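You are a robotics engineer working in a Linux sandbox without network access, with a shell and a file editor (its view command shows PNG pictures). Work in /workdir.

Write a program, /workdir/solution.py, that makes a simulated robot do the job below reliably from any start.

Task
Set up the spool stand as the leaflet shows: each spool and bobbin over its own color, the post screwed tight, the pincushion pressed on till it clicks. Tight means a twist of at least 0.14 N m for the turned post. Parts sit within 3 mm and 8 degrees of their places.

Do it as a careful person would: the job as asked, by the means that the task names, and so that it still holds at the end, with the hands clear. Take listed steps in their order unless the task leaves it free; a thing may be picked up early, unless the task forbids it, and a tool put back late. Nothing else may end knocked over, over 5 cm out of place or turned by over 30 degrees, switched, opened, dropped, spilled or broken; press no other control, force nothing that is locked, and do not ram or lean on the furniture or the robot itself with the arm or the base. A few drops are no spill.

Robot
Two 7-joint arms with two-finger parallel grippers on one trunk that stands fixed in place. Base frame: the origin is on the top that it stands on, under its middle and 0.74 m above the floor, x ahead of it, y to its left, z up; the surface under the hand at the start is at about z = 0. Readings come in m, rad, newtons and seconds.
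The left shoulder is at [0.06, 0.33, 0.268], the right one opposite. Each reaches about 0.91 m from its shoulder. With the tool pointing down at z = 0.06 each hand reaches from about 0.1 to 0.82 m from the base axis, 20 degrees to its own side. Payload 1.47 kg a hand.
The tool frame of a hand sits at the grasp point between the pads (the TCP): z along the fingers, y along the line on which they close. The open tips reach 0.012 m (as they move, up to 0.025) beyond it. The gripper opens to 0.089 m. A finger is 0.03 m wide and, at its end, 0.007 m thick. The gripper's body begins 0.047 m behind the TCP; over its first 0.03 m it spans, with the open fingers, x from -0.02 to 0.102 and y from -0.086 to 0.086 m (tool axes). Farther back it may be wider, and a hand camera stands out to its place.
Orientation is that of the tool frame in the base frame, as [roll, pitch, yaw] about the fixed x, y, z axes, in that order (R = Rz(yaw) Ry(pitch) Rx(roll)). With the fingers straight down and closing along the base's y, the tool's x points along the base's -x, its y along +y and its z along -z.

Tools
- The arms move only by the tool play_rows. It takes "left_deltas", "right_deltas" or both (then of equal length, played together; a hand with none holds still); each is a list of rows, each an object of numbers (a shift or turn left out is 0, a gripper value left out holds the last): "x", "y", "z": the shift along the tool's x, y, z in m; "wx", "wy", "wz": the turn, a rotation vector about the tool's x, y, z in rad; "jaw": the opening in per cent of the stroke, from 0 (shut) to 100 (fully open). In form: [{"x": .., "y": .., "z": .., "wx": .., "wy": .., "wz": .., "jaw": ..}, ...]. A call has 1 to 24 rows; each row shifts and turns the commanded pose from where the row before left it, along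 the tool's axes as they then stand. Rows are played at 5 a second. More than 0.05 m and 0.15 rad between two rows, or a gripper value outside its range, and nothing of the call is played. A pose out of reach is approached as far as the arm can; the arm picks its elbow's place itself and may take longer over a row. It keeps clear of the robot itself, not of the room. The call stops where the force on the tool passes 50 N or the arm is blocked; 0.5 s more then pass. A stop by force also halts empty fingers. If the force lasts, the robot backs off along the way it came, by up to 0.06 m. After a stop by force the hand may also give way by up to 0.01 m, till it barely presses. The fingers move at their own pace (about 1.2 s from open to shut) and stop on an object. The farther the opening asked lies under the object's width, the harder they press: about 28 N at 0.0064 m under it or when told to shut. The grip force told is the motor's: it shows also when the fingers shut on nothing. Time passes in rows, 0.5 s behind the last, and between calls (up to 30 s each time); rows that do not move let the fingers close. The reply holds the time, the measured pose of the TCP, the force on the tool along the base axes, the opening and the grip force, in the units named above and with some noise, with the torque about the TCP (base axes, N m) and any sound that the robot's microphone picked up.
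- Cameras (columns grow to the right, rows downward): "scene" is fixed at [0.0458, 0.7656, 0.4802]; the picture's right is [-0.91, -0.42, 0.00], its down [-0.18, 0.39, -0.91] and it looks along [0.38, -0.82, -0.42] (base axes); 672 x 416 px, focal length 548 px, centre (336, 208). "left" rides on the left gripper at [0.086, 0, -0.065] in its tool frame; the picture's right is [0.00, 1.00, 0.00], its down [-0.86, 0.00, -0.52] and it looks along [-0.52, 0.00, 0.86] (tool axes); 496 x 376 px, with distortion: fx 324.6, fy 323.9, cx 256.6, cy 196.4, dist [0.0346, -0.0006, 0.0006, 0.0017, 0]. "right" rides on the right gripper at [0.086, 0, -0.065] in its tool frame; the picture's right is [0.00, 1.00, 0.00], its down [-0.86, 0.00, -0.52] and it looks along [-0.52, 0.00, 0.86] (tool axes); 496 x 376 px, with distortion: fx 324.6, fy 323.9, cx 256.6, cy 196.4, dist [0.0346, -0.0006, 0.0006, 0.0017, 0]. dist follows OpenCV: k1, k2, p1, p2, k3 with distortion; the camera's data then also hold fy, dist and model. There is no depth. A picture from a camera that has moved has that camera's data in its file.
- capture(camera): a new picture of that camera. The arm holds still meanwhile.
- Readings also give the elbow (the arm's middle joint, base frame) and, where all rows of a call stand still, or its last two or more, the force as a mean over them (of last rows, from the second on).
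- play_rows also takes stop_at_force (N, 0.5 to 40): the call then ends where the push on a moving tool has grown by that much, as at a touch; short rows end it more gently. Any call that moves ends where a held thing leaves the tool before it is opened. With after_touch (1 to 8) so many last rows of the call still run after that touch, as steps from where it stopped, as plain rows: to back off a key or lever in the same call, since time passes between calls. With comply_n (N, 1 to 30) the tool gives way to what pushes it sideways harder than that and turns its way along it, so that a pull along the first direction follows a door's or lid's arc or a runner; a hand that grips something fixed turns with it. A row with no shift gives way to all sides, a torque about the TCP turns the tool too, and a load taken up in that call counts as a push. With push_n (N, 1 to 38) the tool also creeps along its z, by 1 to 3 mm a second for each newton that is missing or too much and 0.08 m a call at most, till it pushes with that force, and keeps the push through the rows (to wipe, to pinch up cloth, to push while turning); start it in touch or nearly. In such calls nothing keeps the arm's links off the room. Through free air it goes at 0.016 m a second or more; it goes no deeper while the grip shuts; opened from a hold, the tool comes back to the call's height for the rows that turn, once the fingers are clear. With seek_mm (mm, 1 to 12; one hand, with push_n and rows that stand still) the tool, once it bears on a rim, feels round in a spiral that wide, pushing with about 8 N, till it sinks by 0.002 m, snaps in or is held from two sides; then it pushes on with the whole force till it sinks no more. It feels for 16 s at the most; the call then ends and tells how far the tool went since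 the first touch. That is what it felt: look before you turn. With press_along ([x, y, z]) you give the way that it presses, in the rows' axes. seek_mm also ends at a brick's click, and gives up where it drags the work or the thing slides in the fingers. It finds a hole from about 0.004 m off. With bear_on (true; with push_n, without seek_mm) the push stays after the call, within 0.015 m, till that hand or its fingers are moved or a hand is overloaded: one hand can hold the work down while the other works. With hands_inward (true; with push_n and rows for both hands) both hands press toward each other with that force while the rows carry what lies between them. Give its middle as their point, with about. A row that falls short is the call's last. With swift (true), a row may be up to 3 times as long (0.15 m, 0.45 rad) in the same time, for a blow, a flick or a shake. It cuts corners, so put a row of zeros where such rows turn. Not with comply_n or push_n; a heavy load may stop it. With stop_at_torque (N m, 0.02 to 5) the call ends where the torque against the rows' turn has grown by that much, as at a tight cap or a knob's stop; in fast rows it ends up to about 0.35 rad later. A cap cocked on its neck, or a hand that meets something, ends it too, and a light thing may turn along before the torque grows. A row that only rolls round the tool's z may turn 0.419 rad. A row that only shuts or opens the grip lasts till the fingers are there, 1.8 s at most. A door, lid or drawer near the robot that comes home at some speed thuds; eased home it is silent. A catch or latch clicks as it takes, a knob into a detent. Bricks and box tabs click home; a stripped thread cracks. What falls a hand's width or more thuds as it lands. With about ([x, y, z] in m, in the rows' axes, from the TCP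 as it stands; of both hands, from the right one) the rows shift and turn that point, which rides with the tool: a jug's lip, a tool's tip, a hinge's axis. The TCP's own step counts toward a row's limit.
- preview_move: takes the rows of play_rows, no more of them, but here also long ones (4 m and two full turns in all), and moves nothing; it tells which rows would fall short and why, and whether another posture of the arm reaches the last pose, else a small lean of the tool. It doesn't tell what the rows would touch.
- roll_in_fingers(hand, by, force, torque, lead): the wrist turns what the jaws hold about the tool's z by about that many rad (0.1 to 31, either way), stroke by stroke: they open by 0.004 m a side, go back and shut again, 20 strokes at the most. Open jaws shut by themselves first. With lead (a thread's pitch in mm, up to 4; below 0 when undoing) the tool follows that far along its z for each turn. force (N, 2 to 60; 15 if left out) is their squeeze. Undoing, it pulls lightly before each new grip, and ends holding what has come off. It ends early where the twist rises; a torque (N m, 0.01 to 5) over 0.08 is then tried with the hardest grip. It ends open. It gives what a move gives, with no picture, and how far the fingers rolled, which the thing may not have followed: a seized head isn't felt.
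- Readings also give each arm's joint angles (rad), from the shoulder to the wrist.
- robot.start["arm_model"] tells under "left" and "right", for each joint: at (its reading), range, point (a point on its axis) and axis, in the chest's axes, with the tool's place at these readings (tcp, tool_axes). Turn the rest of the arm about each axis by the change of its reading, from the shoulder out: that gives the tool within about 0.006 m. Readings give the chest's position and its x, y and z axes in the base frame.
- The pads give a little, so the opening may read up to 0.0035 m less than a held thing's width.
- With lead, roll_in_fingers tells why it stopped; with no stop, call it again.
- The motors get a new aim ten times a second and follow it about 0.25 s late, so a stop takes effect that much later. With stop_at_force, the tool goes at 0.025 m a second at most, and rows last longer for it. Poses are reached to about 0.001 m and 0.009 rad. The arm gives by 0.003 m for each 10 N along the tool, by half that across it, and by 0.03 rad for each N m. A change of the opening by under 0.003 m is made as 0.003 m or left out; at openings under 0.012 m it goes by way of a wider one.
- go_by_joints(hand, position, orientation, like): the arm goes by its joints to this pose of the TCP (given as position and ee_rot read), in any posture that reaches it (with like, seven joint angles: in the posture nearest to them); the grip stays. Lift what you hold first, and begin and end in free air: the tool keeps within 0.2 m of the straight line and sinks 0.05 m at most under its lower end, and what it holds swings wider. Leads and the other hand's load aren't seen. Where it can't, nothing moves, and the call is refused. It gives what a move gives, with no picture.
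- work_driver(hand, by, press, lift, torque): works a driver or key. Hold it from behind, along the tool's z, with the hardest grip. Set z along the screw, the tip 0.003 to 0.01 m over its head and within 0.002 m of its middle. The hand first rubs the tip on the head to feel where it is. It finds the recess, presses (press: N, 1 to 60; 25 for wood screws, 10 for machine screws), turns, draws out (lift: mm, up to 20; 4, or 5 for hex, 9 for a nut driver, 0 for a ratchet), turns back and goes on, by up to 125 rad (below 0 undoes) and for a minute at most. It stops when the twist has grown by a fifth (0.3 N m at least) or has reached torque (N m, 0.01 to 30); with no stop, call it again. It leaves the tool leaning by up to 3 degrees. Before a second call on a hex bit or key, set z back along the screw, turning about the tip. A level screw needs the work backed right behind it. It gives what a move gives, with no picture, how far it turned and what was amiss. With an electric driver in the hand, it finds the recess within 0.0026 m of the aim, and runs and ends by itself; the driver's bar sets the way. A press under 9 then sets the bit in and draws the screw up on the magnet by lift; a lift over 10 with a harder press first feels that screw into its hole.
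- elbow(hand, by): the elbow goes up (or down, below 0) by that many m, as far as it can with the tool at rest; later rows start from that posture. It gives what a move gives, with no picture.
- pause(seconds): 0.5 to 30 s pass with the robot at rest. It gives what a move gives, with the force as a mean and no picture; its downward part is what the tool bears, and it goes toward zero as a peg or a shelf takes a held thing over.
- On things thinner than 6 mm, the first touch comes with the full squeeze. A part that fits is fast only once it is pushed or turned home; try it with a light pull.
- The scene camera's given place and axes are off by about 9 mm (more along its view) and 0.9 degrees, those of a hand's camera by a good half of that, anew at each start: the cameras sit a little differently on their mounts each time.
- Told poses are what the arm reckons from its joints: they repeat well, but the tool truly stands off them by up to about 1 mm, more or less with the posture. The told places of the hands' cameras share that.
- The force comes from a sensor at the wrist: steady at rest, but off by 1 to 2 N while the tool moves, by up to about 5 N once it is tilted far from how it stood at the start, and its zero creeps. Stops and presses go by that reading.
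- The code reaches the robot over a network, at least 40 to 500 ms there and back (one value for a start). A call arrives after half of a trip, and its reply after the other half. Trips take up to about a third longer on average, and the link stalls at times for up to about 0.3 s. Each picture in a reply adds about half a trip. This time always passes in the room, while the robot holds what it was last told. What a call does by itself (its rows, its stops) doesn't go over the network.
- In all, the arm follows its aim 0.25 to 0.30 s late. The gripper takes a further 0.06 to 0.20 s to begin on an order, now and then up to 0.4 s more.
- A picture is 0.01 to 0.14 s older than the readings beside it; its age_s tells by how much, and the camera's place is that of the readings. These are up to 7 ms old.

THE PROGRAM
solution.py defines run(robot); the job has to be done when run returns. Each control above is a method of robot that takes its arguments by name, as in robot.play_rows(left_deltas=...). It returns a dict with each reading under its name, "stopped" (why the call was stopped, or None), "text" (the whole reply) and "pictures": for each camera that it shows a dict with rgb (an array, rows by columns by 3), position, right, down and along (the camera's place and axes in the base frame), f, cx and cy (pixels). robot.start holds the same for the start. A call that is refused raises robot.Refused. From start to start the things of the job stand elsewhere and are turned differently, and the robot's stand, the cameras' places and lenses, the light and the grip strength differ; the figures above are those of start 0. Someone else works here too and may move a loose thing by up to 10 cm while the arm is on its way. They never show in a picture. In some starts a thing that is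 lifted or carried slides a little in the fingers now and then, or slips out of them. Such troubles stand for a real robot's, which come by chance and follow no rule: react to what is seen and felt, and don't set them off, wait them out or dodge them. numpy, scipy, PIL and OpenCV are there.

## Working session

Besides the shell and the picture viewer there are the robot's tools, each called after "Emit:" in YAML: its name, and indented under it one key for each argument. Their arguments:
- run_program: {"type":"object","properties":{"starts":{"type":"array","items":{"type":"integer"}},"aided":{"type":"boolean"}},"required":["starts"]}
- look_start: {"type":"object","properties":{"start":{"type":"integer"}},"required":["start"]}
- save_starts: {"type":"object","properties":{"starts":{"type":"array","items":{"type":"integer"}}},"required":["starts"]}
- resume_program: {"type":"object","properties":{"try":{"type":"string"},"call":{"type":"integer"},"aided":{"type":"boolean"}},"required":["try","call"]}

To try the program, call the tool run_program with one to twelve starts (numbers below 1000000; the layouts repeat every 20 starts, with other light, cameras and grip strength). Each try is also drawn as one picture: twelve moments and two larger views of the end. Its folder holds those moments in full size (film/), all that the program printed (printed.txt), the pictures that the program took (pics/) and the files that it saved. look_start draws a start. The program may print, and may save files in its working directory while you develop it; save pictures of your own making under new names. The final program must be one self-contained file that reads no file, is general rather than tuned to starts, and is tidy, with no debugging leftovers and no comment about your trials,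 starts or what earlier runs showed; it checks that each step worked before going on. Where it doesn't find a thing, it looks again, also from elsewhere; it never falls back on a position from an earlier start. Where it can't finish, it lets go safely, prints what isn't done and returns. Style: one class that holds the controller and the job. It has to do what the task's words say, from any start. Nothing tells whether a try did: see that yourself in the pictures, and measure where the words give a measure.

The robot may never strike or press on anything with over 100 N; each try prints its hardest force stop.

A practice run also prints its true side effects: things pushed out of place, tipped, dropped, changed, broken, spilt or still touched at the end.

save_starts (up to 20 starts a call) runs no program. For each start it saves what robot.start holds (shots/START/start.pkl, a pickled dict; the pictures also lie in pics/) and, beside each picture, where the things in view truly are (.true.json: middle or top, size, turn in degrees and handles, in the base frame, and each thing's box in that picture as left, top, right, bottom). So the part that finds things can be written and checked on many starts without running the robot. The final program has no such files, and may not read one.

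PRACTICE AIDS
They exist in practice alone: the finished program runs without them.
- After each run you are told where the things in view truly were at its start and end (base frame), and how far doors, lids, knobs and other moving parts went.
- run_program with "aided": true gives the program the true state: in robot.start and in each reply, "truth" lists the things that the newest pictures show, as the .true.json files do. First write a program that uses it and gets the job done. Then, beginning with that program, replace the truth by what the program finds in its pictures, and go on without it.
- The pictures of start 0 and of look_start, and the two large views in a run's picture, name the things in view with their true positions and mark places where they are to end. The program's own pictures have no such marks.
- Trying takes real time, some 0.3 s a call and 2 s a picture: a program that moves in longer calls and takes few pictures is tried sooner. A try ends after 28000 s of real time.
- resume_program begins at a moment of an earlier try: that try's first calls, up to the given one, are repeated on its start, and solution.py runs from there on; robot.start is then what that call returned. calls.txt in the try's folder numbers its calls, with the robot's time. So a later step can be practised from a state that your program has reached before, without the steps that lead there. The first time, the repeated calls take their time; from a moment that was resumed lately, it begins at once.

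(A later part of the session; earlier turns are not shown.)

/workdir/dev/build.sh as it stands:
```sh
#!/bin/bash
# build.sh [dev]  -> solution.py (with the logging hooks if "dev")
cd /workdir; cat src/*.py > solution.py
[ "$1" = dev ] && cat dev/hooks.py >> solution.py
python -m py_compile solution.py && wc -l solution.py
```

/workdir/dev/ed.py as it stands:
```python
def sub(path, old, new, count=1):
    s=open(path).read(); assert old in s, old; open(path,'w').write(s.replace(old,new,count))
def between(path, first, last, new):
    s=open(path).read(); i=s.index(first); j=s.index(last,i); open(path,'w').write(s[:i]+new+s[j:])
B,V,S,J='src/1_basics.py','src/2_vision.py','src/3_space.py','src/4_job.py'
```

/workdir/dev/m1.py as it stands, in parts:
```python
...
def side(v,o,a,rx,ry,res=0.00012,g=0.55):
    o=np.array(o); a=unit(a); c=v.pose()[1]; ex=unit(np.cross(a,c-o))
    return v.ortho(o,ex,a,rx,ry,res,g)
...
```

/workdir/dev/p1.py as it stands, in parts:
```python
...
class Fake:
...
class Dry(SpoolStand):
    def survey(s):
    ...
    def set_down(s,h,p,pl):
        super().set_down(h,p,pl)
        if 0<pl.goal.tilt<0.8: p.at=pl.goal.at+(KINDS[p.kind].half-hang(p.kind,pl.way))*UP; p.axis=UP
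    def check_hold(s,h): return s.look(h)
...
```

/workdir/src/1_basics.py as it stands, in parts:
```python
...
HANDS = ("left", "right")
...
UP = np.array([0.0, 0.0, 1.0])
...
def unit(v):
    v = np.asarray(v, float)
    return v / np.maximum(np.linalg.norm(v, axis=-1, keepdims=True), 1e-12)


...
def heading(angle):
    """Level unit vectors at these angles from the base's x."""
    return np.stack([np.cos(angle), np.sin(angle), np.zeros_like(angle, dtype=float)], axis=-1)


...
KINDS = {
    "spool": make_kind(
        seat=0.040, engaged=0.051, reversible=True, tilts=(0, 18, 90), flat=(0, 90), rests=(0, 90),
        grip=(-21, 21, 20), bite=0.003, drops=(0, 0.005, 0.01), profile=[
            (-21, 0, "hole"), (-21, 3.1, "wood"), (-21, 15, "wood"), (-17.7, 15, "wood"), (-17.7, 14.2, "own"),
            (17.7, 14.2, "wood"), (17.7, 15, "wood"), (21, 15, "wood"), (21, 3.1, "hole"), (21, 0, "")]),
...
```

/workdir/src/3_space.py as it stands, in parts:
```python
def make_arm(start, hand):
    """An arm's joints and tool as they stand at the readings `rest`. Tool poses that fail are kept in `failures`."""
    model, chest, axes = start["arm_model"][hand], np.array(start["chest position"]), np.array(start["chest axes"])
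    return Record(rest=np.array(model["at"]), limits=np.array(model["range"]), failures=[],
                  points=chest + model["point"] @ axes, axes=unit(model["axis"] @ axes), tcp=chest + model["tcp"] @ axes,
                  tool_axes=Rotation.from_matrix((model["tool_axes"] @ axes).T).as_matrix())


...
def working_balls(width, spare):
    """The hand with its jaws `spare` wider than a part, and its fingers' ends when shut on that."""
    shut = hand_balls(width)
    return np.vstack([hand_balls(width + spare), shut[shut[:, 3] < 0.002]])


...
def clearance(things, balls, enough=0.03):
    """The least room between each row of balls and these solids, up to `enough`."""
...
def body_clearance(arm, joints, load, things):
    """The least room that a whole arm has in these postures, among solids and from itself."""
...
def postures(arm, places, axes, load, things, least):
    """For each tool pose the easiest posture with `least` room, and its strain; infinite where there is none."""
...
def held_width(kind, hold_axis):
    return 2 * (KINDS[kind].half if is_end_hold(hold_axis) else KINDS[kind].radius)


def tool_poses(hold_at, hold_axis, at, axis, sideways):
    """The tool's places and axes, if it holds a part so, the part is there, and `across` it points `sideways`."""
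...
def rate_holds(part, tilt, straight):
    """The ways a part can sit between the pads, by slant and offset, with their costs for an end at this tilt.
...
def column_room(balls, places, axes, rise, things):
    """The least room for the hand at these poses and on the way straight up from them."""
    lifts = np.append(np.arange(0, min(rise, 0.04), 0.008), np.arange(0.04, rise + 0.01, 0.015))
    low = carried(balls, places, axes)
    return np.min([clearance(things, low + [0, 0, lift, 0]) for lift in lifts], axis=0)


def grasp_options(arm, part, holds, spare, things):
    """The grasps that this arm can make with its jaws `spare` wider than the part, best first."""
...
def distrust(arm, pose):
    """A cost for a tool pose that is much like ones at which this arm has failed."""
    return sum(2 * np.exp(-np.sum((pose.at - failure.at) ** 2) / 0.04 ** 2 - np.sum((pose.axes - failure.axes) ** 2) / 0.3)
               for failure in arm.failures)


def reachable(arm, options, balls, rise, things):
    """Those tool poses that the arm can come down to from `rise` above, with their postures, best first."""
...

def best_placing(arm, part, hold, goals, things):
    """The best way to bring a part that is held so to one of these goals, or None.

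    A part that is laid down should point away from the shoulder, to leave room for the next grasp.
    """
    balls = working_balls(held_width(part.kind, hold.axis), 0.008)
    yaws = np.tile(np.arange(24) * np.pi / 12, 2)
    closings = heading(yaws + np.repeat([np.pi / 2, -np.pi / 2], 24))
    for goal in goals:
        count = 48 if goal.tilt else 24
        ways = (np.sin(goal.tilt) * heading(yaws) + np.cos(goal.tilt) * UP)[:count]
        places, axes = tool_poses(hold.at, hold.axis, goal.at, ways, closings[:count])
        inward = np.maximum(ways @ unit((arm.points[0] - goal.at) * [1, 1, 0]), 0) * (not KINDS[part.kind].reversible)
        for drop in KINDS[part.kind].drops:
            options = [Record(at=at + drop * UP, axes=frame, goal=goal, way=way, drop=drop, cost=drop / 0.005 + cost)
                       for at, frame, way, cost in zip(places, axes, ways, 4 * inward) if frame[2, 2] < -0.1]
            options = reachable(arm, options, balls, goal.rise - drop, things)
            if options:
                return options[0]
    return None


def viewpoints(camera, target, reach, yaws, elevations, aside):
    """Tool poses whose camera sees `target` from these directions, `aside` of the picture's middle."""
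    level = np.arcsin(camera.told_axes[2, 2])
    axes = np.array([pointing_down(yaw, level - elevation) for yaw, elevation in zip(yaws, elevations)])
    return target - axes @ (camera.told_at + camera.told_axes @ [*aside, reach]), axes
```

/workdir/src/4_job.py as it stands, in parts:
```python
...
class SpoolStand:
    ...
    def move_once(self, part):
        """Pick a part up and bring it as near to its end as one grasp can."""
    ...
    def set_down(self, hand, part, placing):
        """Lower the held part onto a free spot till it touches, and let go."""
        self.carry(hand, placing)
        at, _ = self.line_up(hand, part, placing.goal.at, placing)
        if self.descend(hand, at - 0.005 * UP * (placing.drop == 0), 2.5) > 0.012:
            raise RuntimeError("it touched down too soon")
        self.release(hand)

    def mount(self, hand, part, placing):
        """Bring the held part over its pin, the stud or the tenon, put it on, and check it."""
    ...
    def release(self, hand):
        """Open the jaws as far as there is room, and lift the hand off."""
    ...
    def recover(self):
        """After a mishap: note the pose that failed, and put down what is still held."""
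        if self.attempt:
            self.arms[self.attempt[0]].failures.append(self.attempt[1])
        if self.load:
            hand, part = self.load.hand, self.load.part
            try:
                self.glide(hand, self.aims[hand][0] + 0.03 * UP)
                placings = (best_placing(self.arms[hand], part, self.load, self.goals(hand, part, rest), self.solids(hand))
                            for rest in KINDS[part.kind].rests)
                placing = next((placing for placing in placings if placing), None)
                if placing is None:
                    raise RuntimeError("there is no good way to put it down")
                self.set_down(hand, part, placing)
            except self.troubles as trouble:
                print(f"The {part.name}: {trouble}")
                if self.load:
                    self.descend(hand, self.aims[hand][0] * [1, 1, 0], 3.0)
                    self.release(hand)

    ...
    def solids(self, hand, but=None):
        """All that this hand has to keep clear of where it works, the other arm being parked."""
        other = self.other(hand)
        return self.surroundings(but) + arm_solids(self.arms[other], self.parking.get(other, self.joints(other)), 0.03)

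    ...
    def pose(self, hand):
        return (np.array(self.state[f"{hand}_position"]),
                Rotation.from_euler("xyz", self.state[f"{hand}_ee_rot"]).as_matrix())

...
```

```bash
cd /workdir && grep -A13 "== 18 \|== 19 " v/truth.txt; cat > /tmp/q1.py <<'E'
import sys; sys.argv=['x','[]','1','v']
exec(open('dev/p1.py').read())
L=18; r=Fake(L); d=Dry(r); d.layout=L; d.seed=100+L; d.survey(); p=d.parts[0]
print(p.at,p.axis)
for h in HANDS:
    goals=d.goals(h,p,0); print(h,[np.round(g.at,3) for g in goals])
    holds=rate_holds(p,0,False); print(np.isfinite(holds.cost).sum(axis=1))
    for spare in (0.013,0.007):
        o=grasp_options(d.arms[h],p,holds,spare,d.solids(h,p)); print(h,spare,len(o),[(round(x.cost,1),np.round(x.hold.axis,2)) for x in o[:10]])
        for g in o[:5]: print(best_placing(d.arms[h],p,g.hold,goals,d.solids(h,p)) is not None)
E
python /tmp/q1.py
```

```text
== 18 [0.4972, 0.3803, 0.2507] [0.3866, -0.0616, 0.335] [-0.288   1.0948  0.4441]
   spool stand base       0.317 0.036 0.041 | 0.142 0.142 0.081 | 164 0
   red quilting spool     0.34 0.254 0.029 | 0.03 0.03 0.042 | 160 0
   red bobbin             0.295 0.224 0.014 | 0.02 0.02 0.012 | 156 0
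   yellow quilting spool  0.317 0.347 0.029 | 0.03 0.03 0.042 | -160 0
   yellow bobbin          0.345 0.159 0.014 | 0.02 0.02 0.012 | 168 0
   blue quilting spool    0.405 0.287 0.029 | 0.03 0.03 0.042 | -94 0
   blue bobbin            0.248 0.324 0.011 | 0.02 0.02 0.012 | -133 41
   turned post            0.32 -0.085 0.021 | 0.028 0.027 0.099 | 116 91
   tomato pincushion      0.296 -0.313 0.024 | 0.052 0.052 0.048 | -8 180
   quilting thread board  0.34 0.267 0.004 | 0.22 0.16 0.008 | -84 0
   spool stand leaflet    0.562 0.057 0.133 | 0.42 0.193 0.265 | -87 0
   pincushion board       0.33 -0.15 0.004 | 0.16 0.16 0.008 | -90 0
== 19 [0.466, 0.2551, 0.2906] [0.4287, -0.1741, 0.2825] [ 0.0032 -0.8952  0.3247]
   spool stand base       0.276 -0.066 0.041 | 0.142 0.142 0.081 | -97 0
   red quilting spool     0.313 0.082 0.029 | 0.03 0.03 0.042 | -111 0
   red bobbin             0.354 0.275 0.014 | 0.02 0.02 0.012 | -34 0
   yellow quilting spool  0.194 0.129 0.029 | 0.03 0.03 0.042 | -156 0
   yellow bobbin          0.361 0.129 0.01 | 0.02 0.02 0.012 | 76 90
   blue quilting spool    0.312 0.227 0.029 | 0.03 0.03 0.042 | -136 0
   blue bobbin            0.229 0.177 0.014 | 0.02 0.02 0.012 | -123 0
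   turned post            0.331 -0.401 0.013 | 0.028 0.027 0.099 | -71 90
   tomato pincushion      0.206 -0.28 0.032 | 0.052 0.052 0.048 | -143 0
   spool stand leaflet    0.506 -0.118 0.133 | 0.42 0.193 0.265 | -90 0
   pincushion board       0.276 -0.245 0.004 | 0.16 0.16 0.008 | -87 0
   quilting thread board  0.273 0.187 0.004 | 0.22 0.16 0.008 | -102 0
[ 0.32  -0.085  0.021] [-0.43830438  0.89865716 -0.01745241]
left [array([ 0.332, -0.108,  0.058]), array([ 0.284, -0.144,  0.058]), array([ 0.224, -0.084,  0.05 ]), array([ 0.344, -0.168,  0.058])]
[ 0  0  0  0  0  0  0  0  0  0  0  0  0 40 36 38 38 38 46 42 17  1  0  0  0  0  0  2 18 42 46 38 38 38 36 40  0  0  0  0  0  0  0  0  0  0  0  0]
left 0.013 13 [(np.float64(2.7), array([-0.97, -0.  , -0.26])), (np.float64(2.8), array([-0.99, -0.  , -0.13])), (np.float64(3.2), array([ 0.99,  0.  , -0.13])), (np.float64(3.5), array([-0.92, -0.  , -0.38])), (np.float64(3.6), array([-0.99, -0.  , -0.13])), (np.float64(3.6), array([-0.99, -0.  , -0.13])), (np.float64(3.9), array([ 0.99,  0.  , -0.13])), (np.float64(3.9), array([ 0.99,  0.  , -0.13])), (np.float64(4.6), array([-0.87, -0.  , -0.5 ])), (np.float64(4.8), array([-0.79, -0.  , -0.61]))]
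False
False
False
False
False
left 0.007 13 [(np.float64(2.7), array([-0.97, -0.  , -0.26])), (np.float64(2.8), array([-0.99, -0.  , -0.13])), (np.float64(3.2), array([ 0.99,  0.  , -0.13])), (np.float64(3.5), array([-0.92, -0.  , -0.38])), (np.float64(3.5), array([-0.99, -0.  , -0.13])), (np.float64(3.5), array([-0.99, -0.  , -0.13])), (np.float64(3.8), array([ 0.99,  0.  , -0.13])), (np.float64(3.8), array([ 0.99,  0.  , -0.13])), (np.float64(4.6), array([-0.87, -0.  , -0.5 ])), (np.float64(4.8), array([-0.79, -0.  , -0.61]))]
False
False
False
False
False
right [array([ 0.332, -0.108,  0.058]), array([ 0.32 , -0.168,  0.058]), array([ 0.212, -0.072,  0.05 ]), array([ 0.38 , -0.144,  0.058])]
[ 0  0  0  0  0  0  0  0  0  0  0  0  0 40 36 38 38 38 46 42 17  1  0  0  0  0  0  2 18 42 46 38 38 38 36 40  0  0  0  0  0  0  0  0  0  0  0  0]
right 0.013 13 [(np.float64(2.6), array([-0.97, -0.  , -0.26])), (np.float64(2.8), array([-0.92, -0.  , -0.38])), (np.float64(2.9), array([-0.99, -0.  , -0.13])), (np.float64(3.0), array([ 0.99,  0.  , -0.13])), (np.float64(3.5), array([-0.87, -0.  , -0.5 ])), (np.float64(3.6), array([-0.79, -0.  , -0.61])), (np.float64(3.6), array([-0.99, -0.  , -0.13])), (np.float64(3.7), array([ 0.99,  0.  , -0.13])), (np.float64(3.9), array([ 0.99,  0.  , -0.13])), (np.float64(4.0), array([-0.99, -0.  , -0.13]))]
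False
False
False
False
False
right 0.007 13 [(np.float64(2.6), array([-0.97, -0.  , -0.26])), (np.float64(2.8), array([-0.92, -0.  , -0.38])), (np.float64(2.9), array([-0.99, -0.  , -0.13])), (np.float64(3.0), array([ 0.99,  0.  , -0.13])), (np.float64(3.5), array([-0.87, -0.  , -0.5 ])), (np.float64(3.5), array([-0.99, -0.  , -0.13])), (np.float64(3.6), array([ 0.99,  0.  , -0.13])), (np.float64(3.6), array([-0.79, -0.  , -0.61])), (np.float64(3.8), array([ 0.99,  0.  , -0.13])), (np.float64(3.9), array([-0.99, -0.  , -0.13]))]
False
False
False
False
False
```

```bash
cd /workdir && cat > /tmp/e4.py <<'E'
exec(open('dev/ed.py').read())
between(S,'def best_placing(','def viewpoints(','''def best_placing(arm, part, hold, goals, things):
    """The best way to bring a part that is held so to one of these goals, or None."""
    balls = working_balls(held_width(part.kind, hold.axis), 0.008)
    yaws = np.tile(np.arange(24) * np.pi / 12, 2)
    closings = heading(yaws + np.repeat([np.pi / 2, -np.pi / 2], 24))
    for goal in goals:
        count = 48 if goal.tilt else 24
        ways = (np.sin(goal.tilt) * heading(yaws) + np.cos(goal.tilt) * UP)[:count]
        places, axes = tool_poses(hold.at, hold.axis, goal.at, ways, closings[:count])
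        laid = goal.tilt and not KINDS[part.kind].reversible
        costs = hindrance(arm, goal.at, ways, things) if laid else np.zeros(count)
        for drop in KINDS[part.kind].drops:
            options = [Record(at=at + drop * UP, axes=frame, goal=goal, way=way, drop=drop, cost=drop / 0.005 + cost)
                       for at, frame, way, cost in zip(places, axes, ways, costs) if frame[2, 2] < -0.1]
            options = reachable(arm, options, balls, goal.rise - drop, things)
            if options:
                return options[0]
    return None


def hindrance(arm, at, ways, things):
    """A cost for laying a part down with its top these ways, as the next grasp needs room on that side."""
    inward = np.maximum(ways @ unit((arm.points[0] - at) * [1, 1, 0]), 0)
    hand = at * [1, 1, 0] + 0.1 * UP + ways[:, None] * [1, 1, 0] * np.array([[0.05], [0.1], [0.15]])
    return 4 * inward + 50 * (0.03 - clearance(things, np.pad(hand, ((0, 0), (0, 0), (0, 1)), constant_values=0.05)))


''')
s=open(S).read()
s=s.replace('''"""An arm's joints and tool as they stand at the readings `rest`. Tool poses that fail are kept in `failures`."""''','''"""An arm's joints and tool as they stand at the readings `rest`. `spent` lists tool poses not to be used again."""''')
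s=s.replace('failures=[]','spent=[]')
s=s.replace('''    """A cost for a tool pose that is much like ones at which this arm has failed."""
    return sum(2 * np.exp(-np.sum((pose.at - failure.at) ** 2) / 0.04 ** 2 - np.sum((pose.axes - failure.axes) ** 2) / 0.3)
               for failure in arm.failures)''','''    """A cost for a tool pose that is much like spent ones."""
    return sum(2 * np.exp(-np.sum((pose.at - spent.at) ** 2) / 0.04 ** 2 - np.sum((pose.axes - spent.axes) ** 2) / 0.3)
               for spent in arm.spent)''')
open(S,'w').write(s)
sub(J,'self.arms[self.attempt[0]].failures.append(self.attempt[1])','self.arms[self.attempt[0]].spent.append(self.attempt[1])')
sub(J,'''            raise RuntimeError("it touched down too soon")
        self.release(hand)
''','''            raise RuntimeError("it touched down too soon")
        self.release(hand)
        self.arms[hand].spent.append(placing)
''')
E
python /tmp/e4.py; grep -n "failures" src/*.py; cat dev/dry.sh; timeout 500 python dev/p1.py "[18]" 1 v
```

```text
(timeout 570 python dev/p1.py "range(0,10)" $1 2>&1| grep -v "in place\|is set up" > v/o1.txt &  timeout 570 python dev/p1.py "range(10,20)" $1 2>&1| grep -v "in place\|is set up" > v/o2.txt; wait) ; cat v/o1.txt v/o2.txt | uniq | grep -v calls
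== layout 18
   post          tilt  91 r cost 0.1+0.1 lean  1-> 0 open 39 hold [34. 22.] drop 0 rest [ 0.33 -0.14  0.02] 90 7s
   post          tilt  90 r cost 0.2+0.1 lean  0-> 0 open 39 hold [-34.  22.] drop 0 rest [ 0.33 -0.14  0.02] 90 4s
   post          tilt  90 l cost 0.1+0.1 lean  0-> 0 open 39 hold [34. 22.] drop 0 rest [ 0.33 -0.14  0.02] 90 5s
   post          tilt  90 l cost 0.4+0.2 lean  0-> 0 open 39 hold [-34.  22.] drop 0 rest [ 0.33 -0.14  0.02] 90 4s
   post          tilt  90 l cost 0.2+0.1 lean  0-> 0 open 39 hold [34. 22.] drop 0 rest [ 0.33 -0.14  0.02] 90 4s
   red spool     tilt   0 l cost 0.1+0.2 lean  8-> 8 open 43 hold [-0. 22.] drop 0 seat 8s
The red spool is in place.
   yellow spool  tilt   0 l cost 0.1+0.2 lean  8-> 8 open 43 hold [-0. 22.] drop 0 seat 5s
The yellow spool is in place.
   blue spool    tilt   0 l cost 0.1+0.2 lean  0-> 0 open 43 hold [-0. 22.] drop 0 seat 6s
The blue spool is in place.
   red bobbin    tilt   0 l cost 1.5+0.4 lean  0-> 0 open 33 hold [-0. 22.] drop 0 seat 4s
The red bobbin is in place.
   yellow bobbin tilt   0 l cost 1.2+0.4 lean  8-> 8 open 33 hold [ 3. 22.] drop 0 seat 5s
The yellow bobbin is in place.
   blue bobbin   tilt  41 l cost 1.7+0.0 lean 19->22 open 33 hold [12. 20.] drop 0 rest [0.32 0.18 0.02] 38 19s
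   blue bobbin   tilt   0 l cost 1.2+0.4 lean  0-> 0 open 33 hold [-0. 22.] drop 0 seat 4s
The blue bobbin is in place.
   post          tilt  90 r cost 0.1+0.9 lean  0-> 0 open 39 hold [-34.  22.] drop 0 rest [ 0.33 -0.14  0.02] 90 4s
   post          tilt  90 r cost 0.1+0.7 lean  0-> 0 open 39 hold [34. 22.] drop 0 rest [ 0.33 -0.14  0.02] 90 4s
   post          tilt  90 l cost 0.3+0.3 lean  0-> 0 open 39 hold [-34.  22.] drop 0 rest [ 0.33 -0.14  0.02] 90 5s
   post          tilt  90 l cost 1.3+0.4 lean  0-> 0 open 39 hold [34. 22.] drop 0 rest [ 0.33 -0.14  0.02] 90 5s
   post          tilt  90 r cost 1.3+1.4 lean  0-> 0 open 39 hold [34. 22.] drop 0 rest [ 0.33 -0.14  0.02] 90 6s
Not done: post, pincushion.
   calls 305 time 115
```

```bash
cd /workdir && cat > /tmp/q1.py <<'E'
import sys; sys.argv=['x','[]','1','v']
exec(open('dev/p1.py').read())
L=18; r=Fake(L); d=Dry(r); d.layout=L; d.seed=100+L; d.survey(); p=d.parts[0]
print(d.leaflet.at,d.base.at)
hold=Record(at=np.array([0.029,0,0.007]),axis=np.array([0.924,0,-0.383]))
for h in HANDS:
    arm=d.arms[h]; things=d.solids(h,p)
    for g in d.goals(h,p,0):
        balls=working_balls(0.026,0.008); yaws=np.arange(24)*np.pi/12
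        places,axes=tool_poses(hold.at,hold.axis,g.at,np.tile(UP,(24,1)),heading(yaws+np.pi/2))
        room=column_room(balls,places,axes,g.rise,things)
        low,eff=postures(arm,places,axes,balls,things,0.0); low2,eff2=postures(arm,places,axes,balls,things,-1)
        print(h,np.round(g.at,3),''.join('.' if a<=0 else 'o' if np.isfinite(b) else 'c' if np.isfinite(c) else 'x' for a,b,c in zip(room,eff,eff2)), np.round(axes[0,:,2],2))
        print('   ',np.round(body_clearance(arm,low2,balls,things)*1e3)[(room>0)&np.isfinite(eff2)])
E
python /tmp/q1.py; diff <(sed -n '/^def body_clearance/,/^def postures/p' src_012/3_space.py) <(sed -n '/^def body_clearance/,/^def postures/p' src/3_space.py)
```

```text
[0.46563225 0.05194958 0.        ] [0.317 0.036 0.   ]
left [ 0.332 -0.108  0.058] ............oo..cxxxxx.. [-0.92  0.   -0.38]
    [  1.   1. -11.]
left [ 0.284 -0.144  0.058] ........c...c........xxx [-0.92  0.   -0.38]
    [-11.  -1.]
left [ 0.224 -0.084  0.05 ] .......oo....c.......... [-0.92  0.   -0.38]
    [  0. -30. -26.]
left [ 0.344 -0.168  0.058] ....o....o.oo......xxxx. [-0.92  0.   -0.38]
    [1. 1. 0. 1.]
right [ 0.332 -0.108  0.058] ............ooccoooooo.. [-0.92  0.   -0.38]
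    [  1.   1. -63. -47.   1.   1.   1.   1.   1.   1.]
right [ 0.32  -0.168  0.058] ....o....o..cxxx....oooo [-0.92  0.   -0.38]
    [  1.   1. -42.   1.   1.   1.   1.]
right [ 0.212 -0.072  0.05 ] .......o......xxxco..... [-0.92  0.   -0.38]
    [  1. -46.   1.]
right [ 0.38  -0.144  0.058] ..........ooooc...oooo.. [-0.92  0.   -0.38]
    [  1.   1.   1.   1. -56.   1.   1.   1.   1.]
17c17
< def arm_solids(arm, joints):
---
> def arm_solids(arm, joints, margin):
20,21c20,21
<     return [pillar(arm), rod(points[1], points[2], 0.085, 0.045), rod(points[3], points[4], 0.09, 0.03),
<             solid(at + axes @ [0.025, 0, -0.14], (0.09, 0.09, 0.165), axes, 0.02)]
---
>     return [pillar(arm), rod(points[1], points[2], 0.1, margin), rod(points[3], points[4], 0.09, margin),
>             solid(at + axes @ [0.025, 0, -0.14], (0.09, 0.09, 0.165), axes, margin)]
```

```bash
cd /workdir && cat > /tmp/q1.py <<'E'
import sys; sys.argv=['x','[]','1','v']
exec(open('dev/p1.py').read())
L=18; r=Fake(L); d=Dry(r); d.layout=L; d.seed=100+L; d.survey(); p=d.parts[0]
d.move_once(p); print(p.at,p.axis)
for az in range(0,360,30):
  p.axis=heading(np.radians(az))
  for h in HANDS:
    goals=d.goals(h,p,0)
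    holds=rate_holds(p,0,False)
    o=grasp_options(d.arms[h],p,holds,0.013,d.solids(h,p)); print(az,h,len(o),[(float(round(x.cost,1)),np.round(x.hold.axis[::2],2).tolist(),np.round(x.hold.at[::2]*1e3).tolist(),best_placing(d.arms[h],p,x.hold,goals,d.solids(h,p)) is not None) for x in o if x.hold.axis[0]>0][:4])
E
python /tmp/q1.py
```

```text
   post          tilt  91 r cost 0.1+0.1 lean  1-> 0 open 39 hold [34. 22.] drop 0 rest [ 0.33 -0.14  0.02] 90 6s
[ 0.332 -0.144  0.016] [ 0.70710678 -0.70710678  0.        ]
0 left 4 [(3.2, [0.99, -0.13], [31.0, 17.0], False), (4.4, [0.97, -0.26], [30.0, 14.0], False)]
0 right 4 [(3.2, [0.99, -0.13], [31.0, 17.0], False), (4.3, [0.97, -0.26], [30.0, 14.0], False)]
30 left 4 [(3.2, [0.99, -0.13], [31.0, 17.0], False), (4.4, [0.97, -0.26], [30.0, 14.0], False)]
30 right 3 [(3.1, [0.99, -0.13], [31.0, 17.0], False), (4.3, [0.97, -0.26], [30.0, 14.0], False)]
60 left 4 [(3.3, [0.99, -0.13], [31.0, 17.0], False), (4.5, [0.97, -0.26], [30.0, 14.0], False)]
60 right 4 [(3.2, [0.99, -0.13], [31.0, 17.0], False), (4.3, [0.97, -0.26], [30.0, 14.0], False)]
90 left 4 [(3.4, [0.99, -0.13], [31.0, 17.0], False), (4.5, [0.97, -0.26], [30.0, 14.0], False)]
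90 right 4 [(3.2, [0.99, -0.13], [31.0, 17.0], False), (4.3, [0.97, -0.26], [30.0, 14.0], False)]
120 left 4 [(3.5, [0.99, -0.13], [31.0, 17.0], False), (4.6, [0.97, -0.26], [30.0, 14.0], False)]
120 right 4 [(3.2, [0.99, -0.13], [31.0, 17.0], False), (4.4, [0.97, -0.26], [30.0, 14.0], False)]
150 left 4 [(3.4, [0.99, -0.13], [31.0, 17.0], False), (4.5, [0.97, -0.26], [30.0, 14.0], False)]
150 right 4 [(3.3, [0.99, -0.13], [31.0, 17.0], False), (4.5, [0.97, -0.26], [30.0, 14.0], False)]
180 left 4 [(3.3, [0.99, -0.13], [31.0, 17.0], False), (4.5, [0.97, -0.26], [30.0, 14.0], False)]
180 right 4 [(3.3, [0.99, -0.13], [31.0, 17.0], False), (4.8, [0.97, -0.26], [30.0, 14.0], False)]
210 left 4 [(3.2, [0.99, -0.13], [31.0, 17.0], False), (4.4, [0.97, -0.26], [30.0, 14.0], False)]
210 right 4 [(4.5, [0.99, -0.13], [31.0, 17.0], False), (5.2, [0.97, -0.26], [30.0, 14.0], False)]
240 left 4 [(3.2, [0.99, -0.13], [31.0, 17.0], False), (4.4, [0.97, -0.26], [30.0, 14.0], False)]
240 right 4 [(3.4, [0.99, -0.13], [31.0, 17.0], False), (5.0, [0.97, -0.26], [30.0, 14.0], False)]
270 left 4 [(3.2, [0.99, -0.13], [31.0, 17.0], False), (4.4, [0.97, -0.26], [30.0, 14.0], False)]
270 right 4 [(3.3, [0.99, -0.13], [31.0, 17.0], False), (4.5, [0.97, -0.26], [30.0, 14.0], False)]
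300 left 4 [(3.2, [0.99, -0.13], [31.0, 17.0], False), (4.4, [0.97, -0.26], [30.0, 14.0], False)]
300 right 4 [(4.3, [0.99, -0.13], [31.0, 17.0], False), (5.1, [0.97, -0.26], [30.0, 14.0], False)]
330 left 4 [(3.2, [0.99, -0.13], [31.0, 17.0], False), (4.4, [0.97, -0.26], [30.0, 14.0], False)]
330 right 4 [(4.2, [0.99, -0.13], [31.0, 17.0], False), (5.1, [0.97, -0.26], [30.0, 14.0], False)]
```

```bash
cd /workdir && python - <<'E'
exec(open('dev/ed.py').read())
sub('dev/p1.py','''        super().set_down(h,p,pl)
''','''        super().set_down(h,p,pl); p.at=pl.goal.at.copy()
''')
E
timeout 500 python dev/p1.py "[18]" 1 v | head -5; bash dev/build.sh dev && rm -rf src_013a && cp -r src src_013
```

```text
== layout 18
   post          tilt  91 r cost 0.1+0.1 lean  1-> 0 open 39 hold [34. 22.] drop 0 rest [ 0.33 -0.14  0.02] 90 6s
   post          tilt  90 r cost 2.9+0.0 lean 60->30 open 39 hold [-23.  -8.] drop 0 rest [ 0.33 -0.13  0.06] 0 3s
   post          tilt   0 r cost 0.1+0.1 lean  0-> 0 open 39 hold [ 0. 47.] drop 0 seat 0s
The post is in place.
1982 solution.py
```

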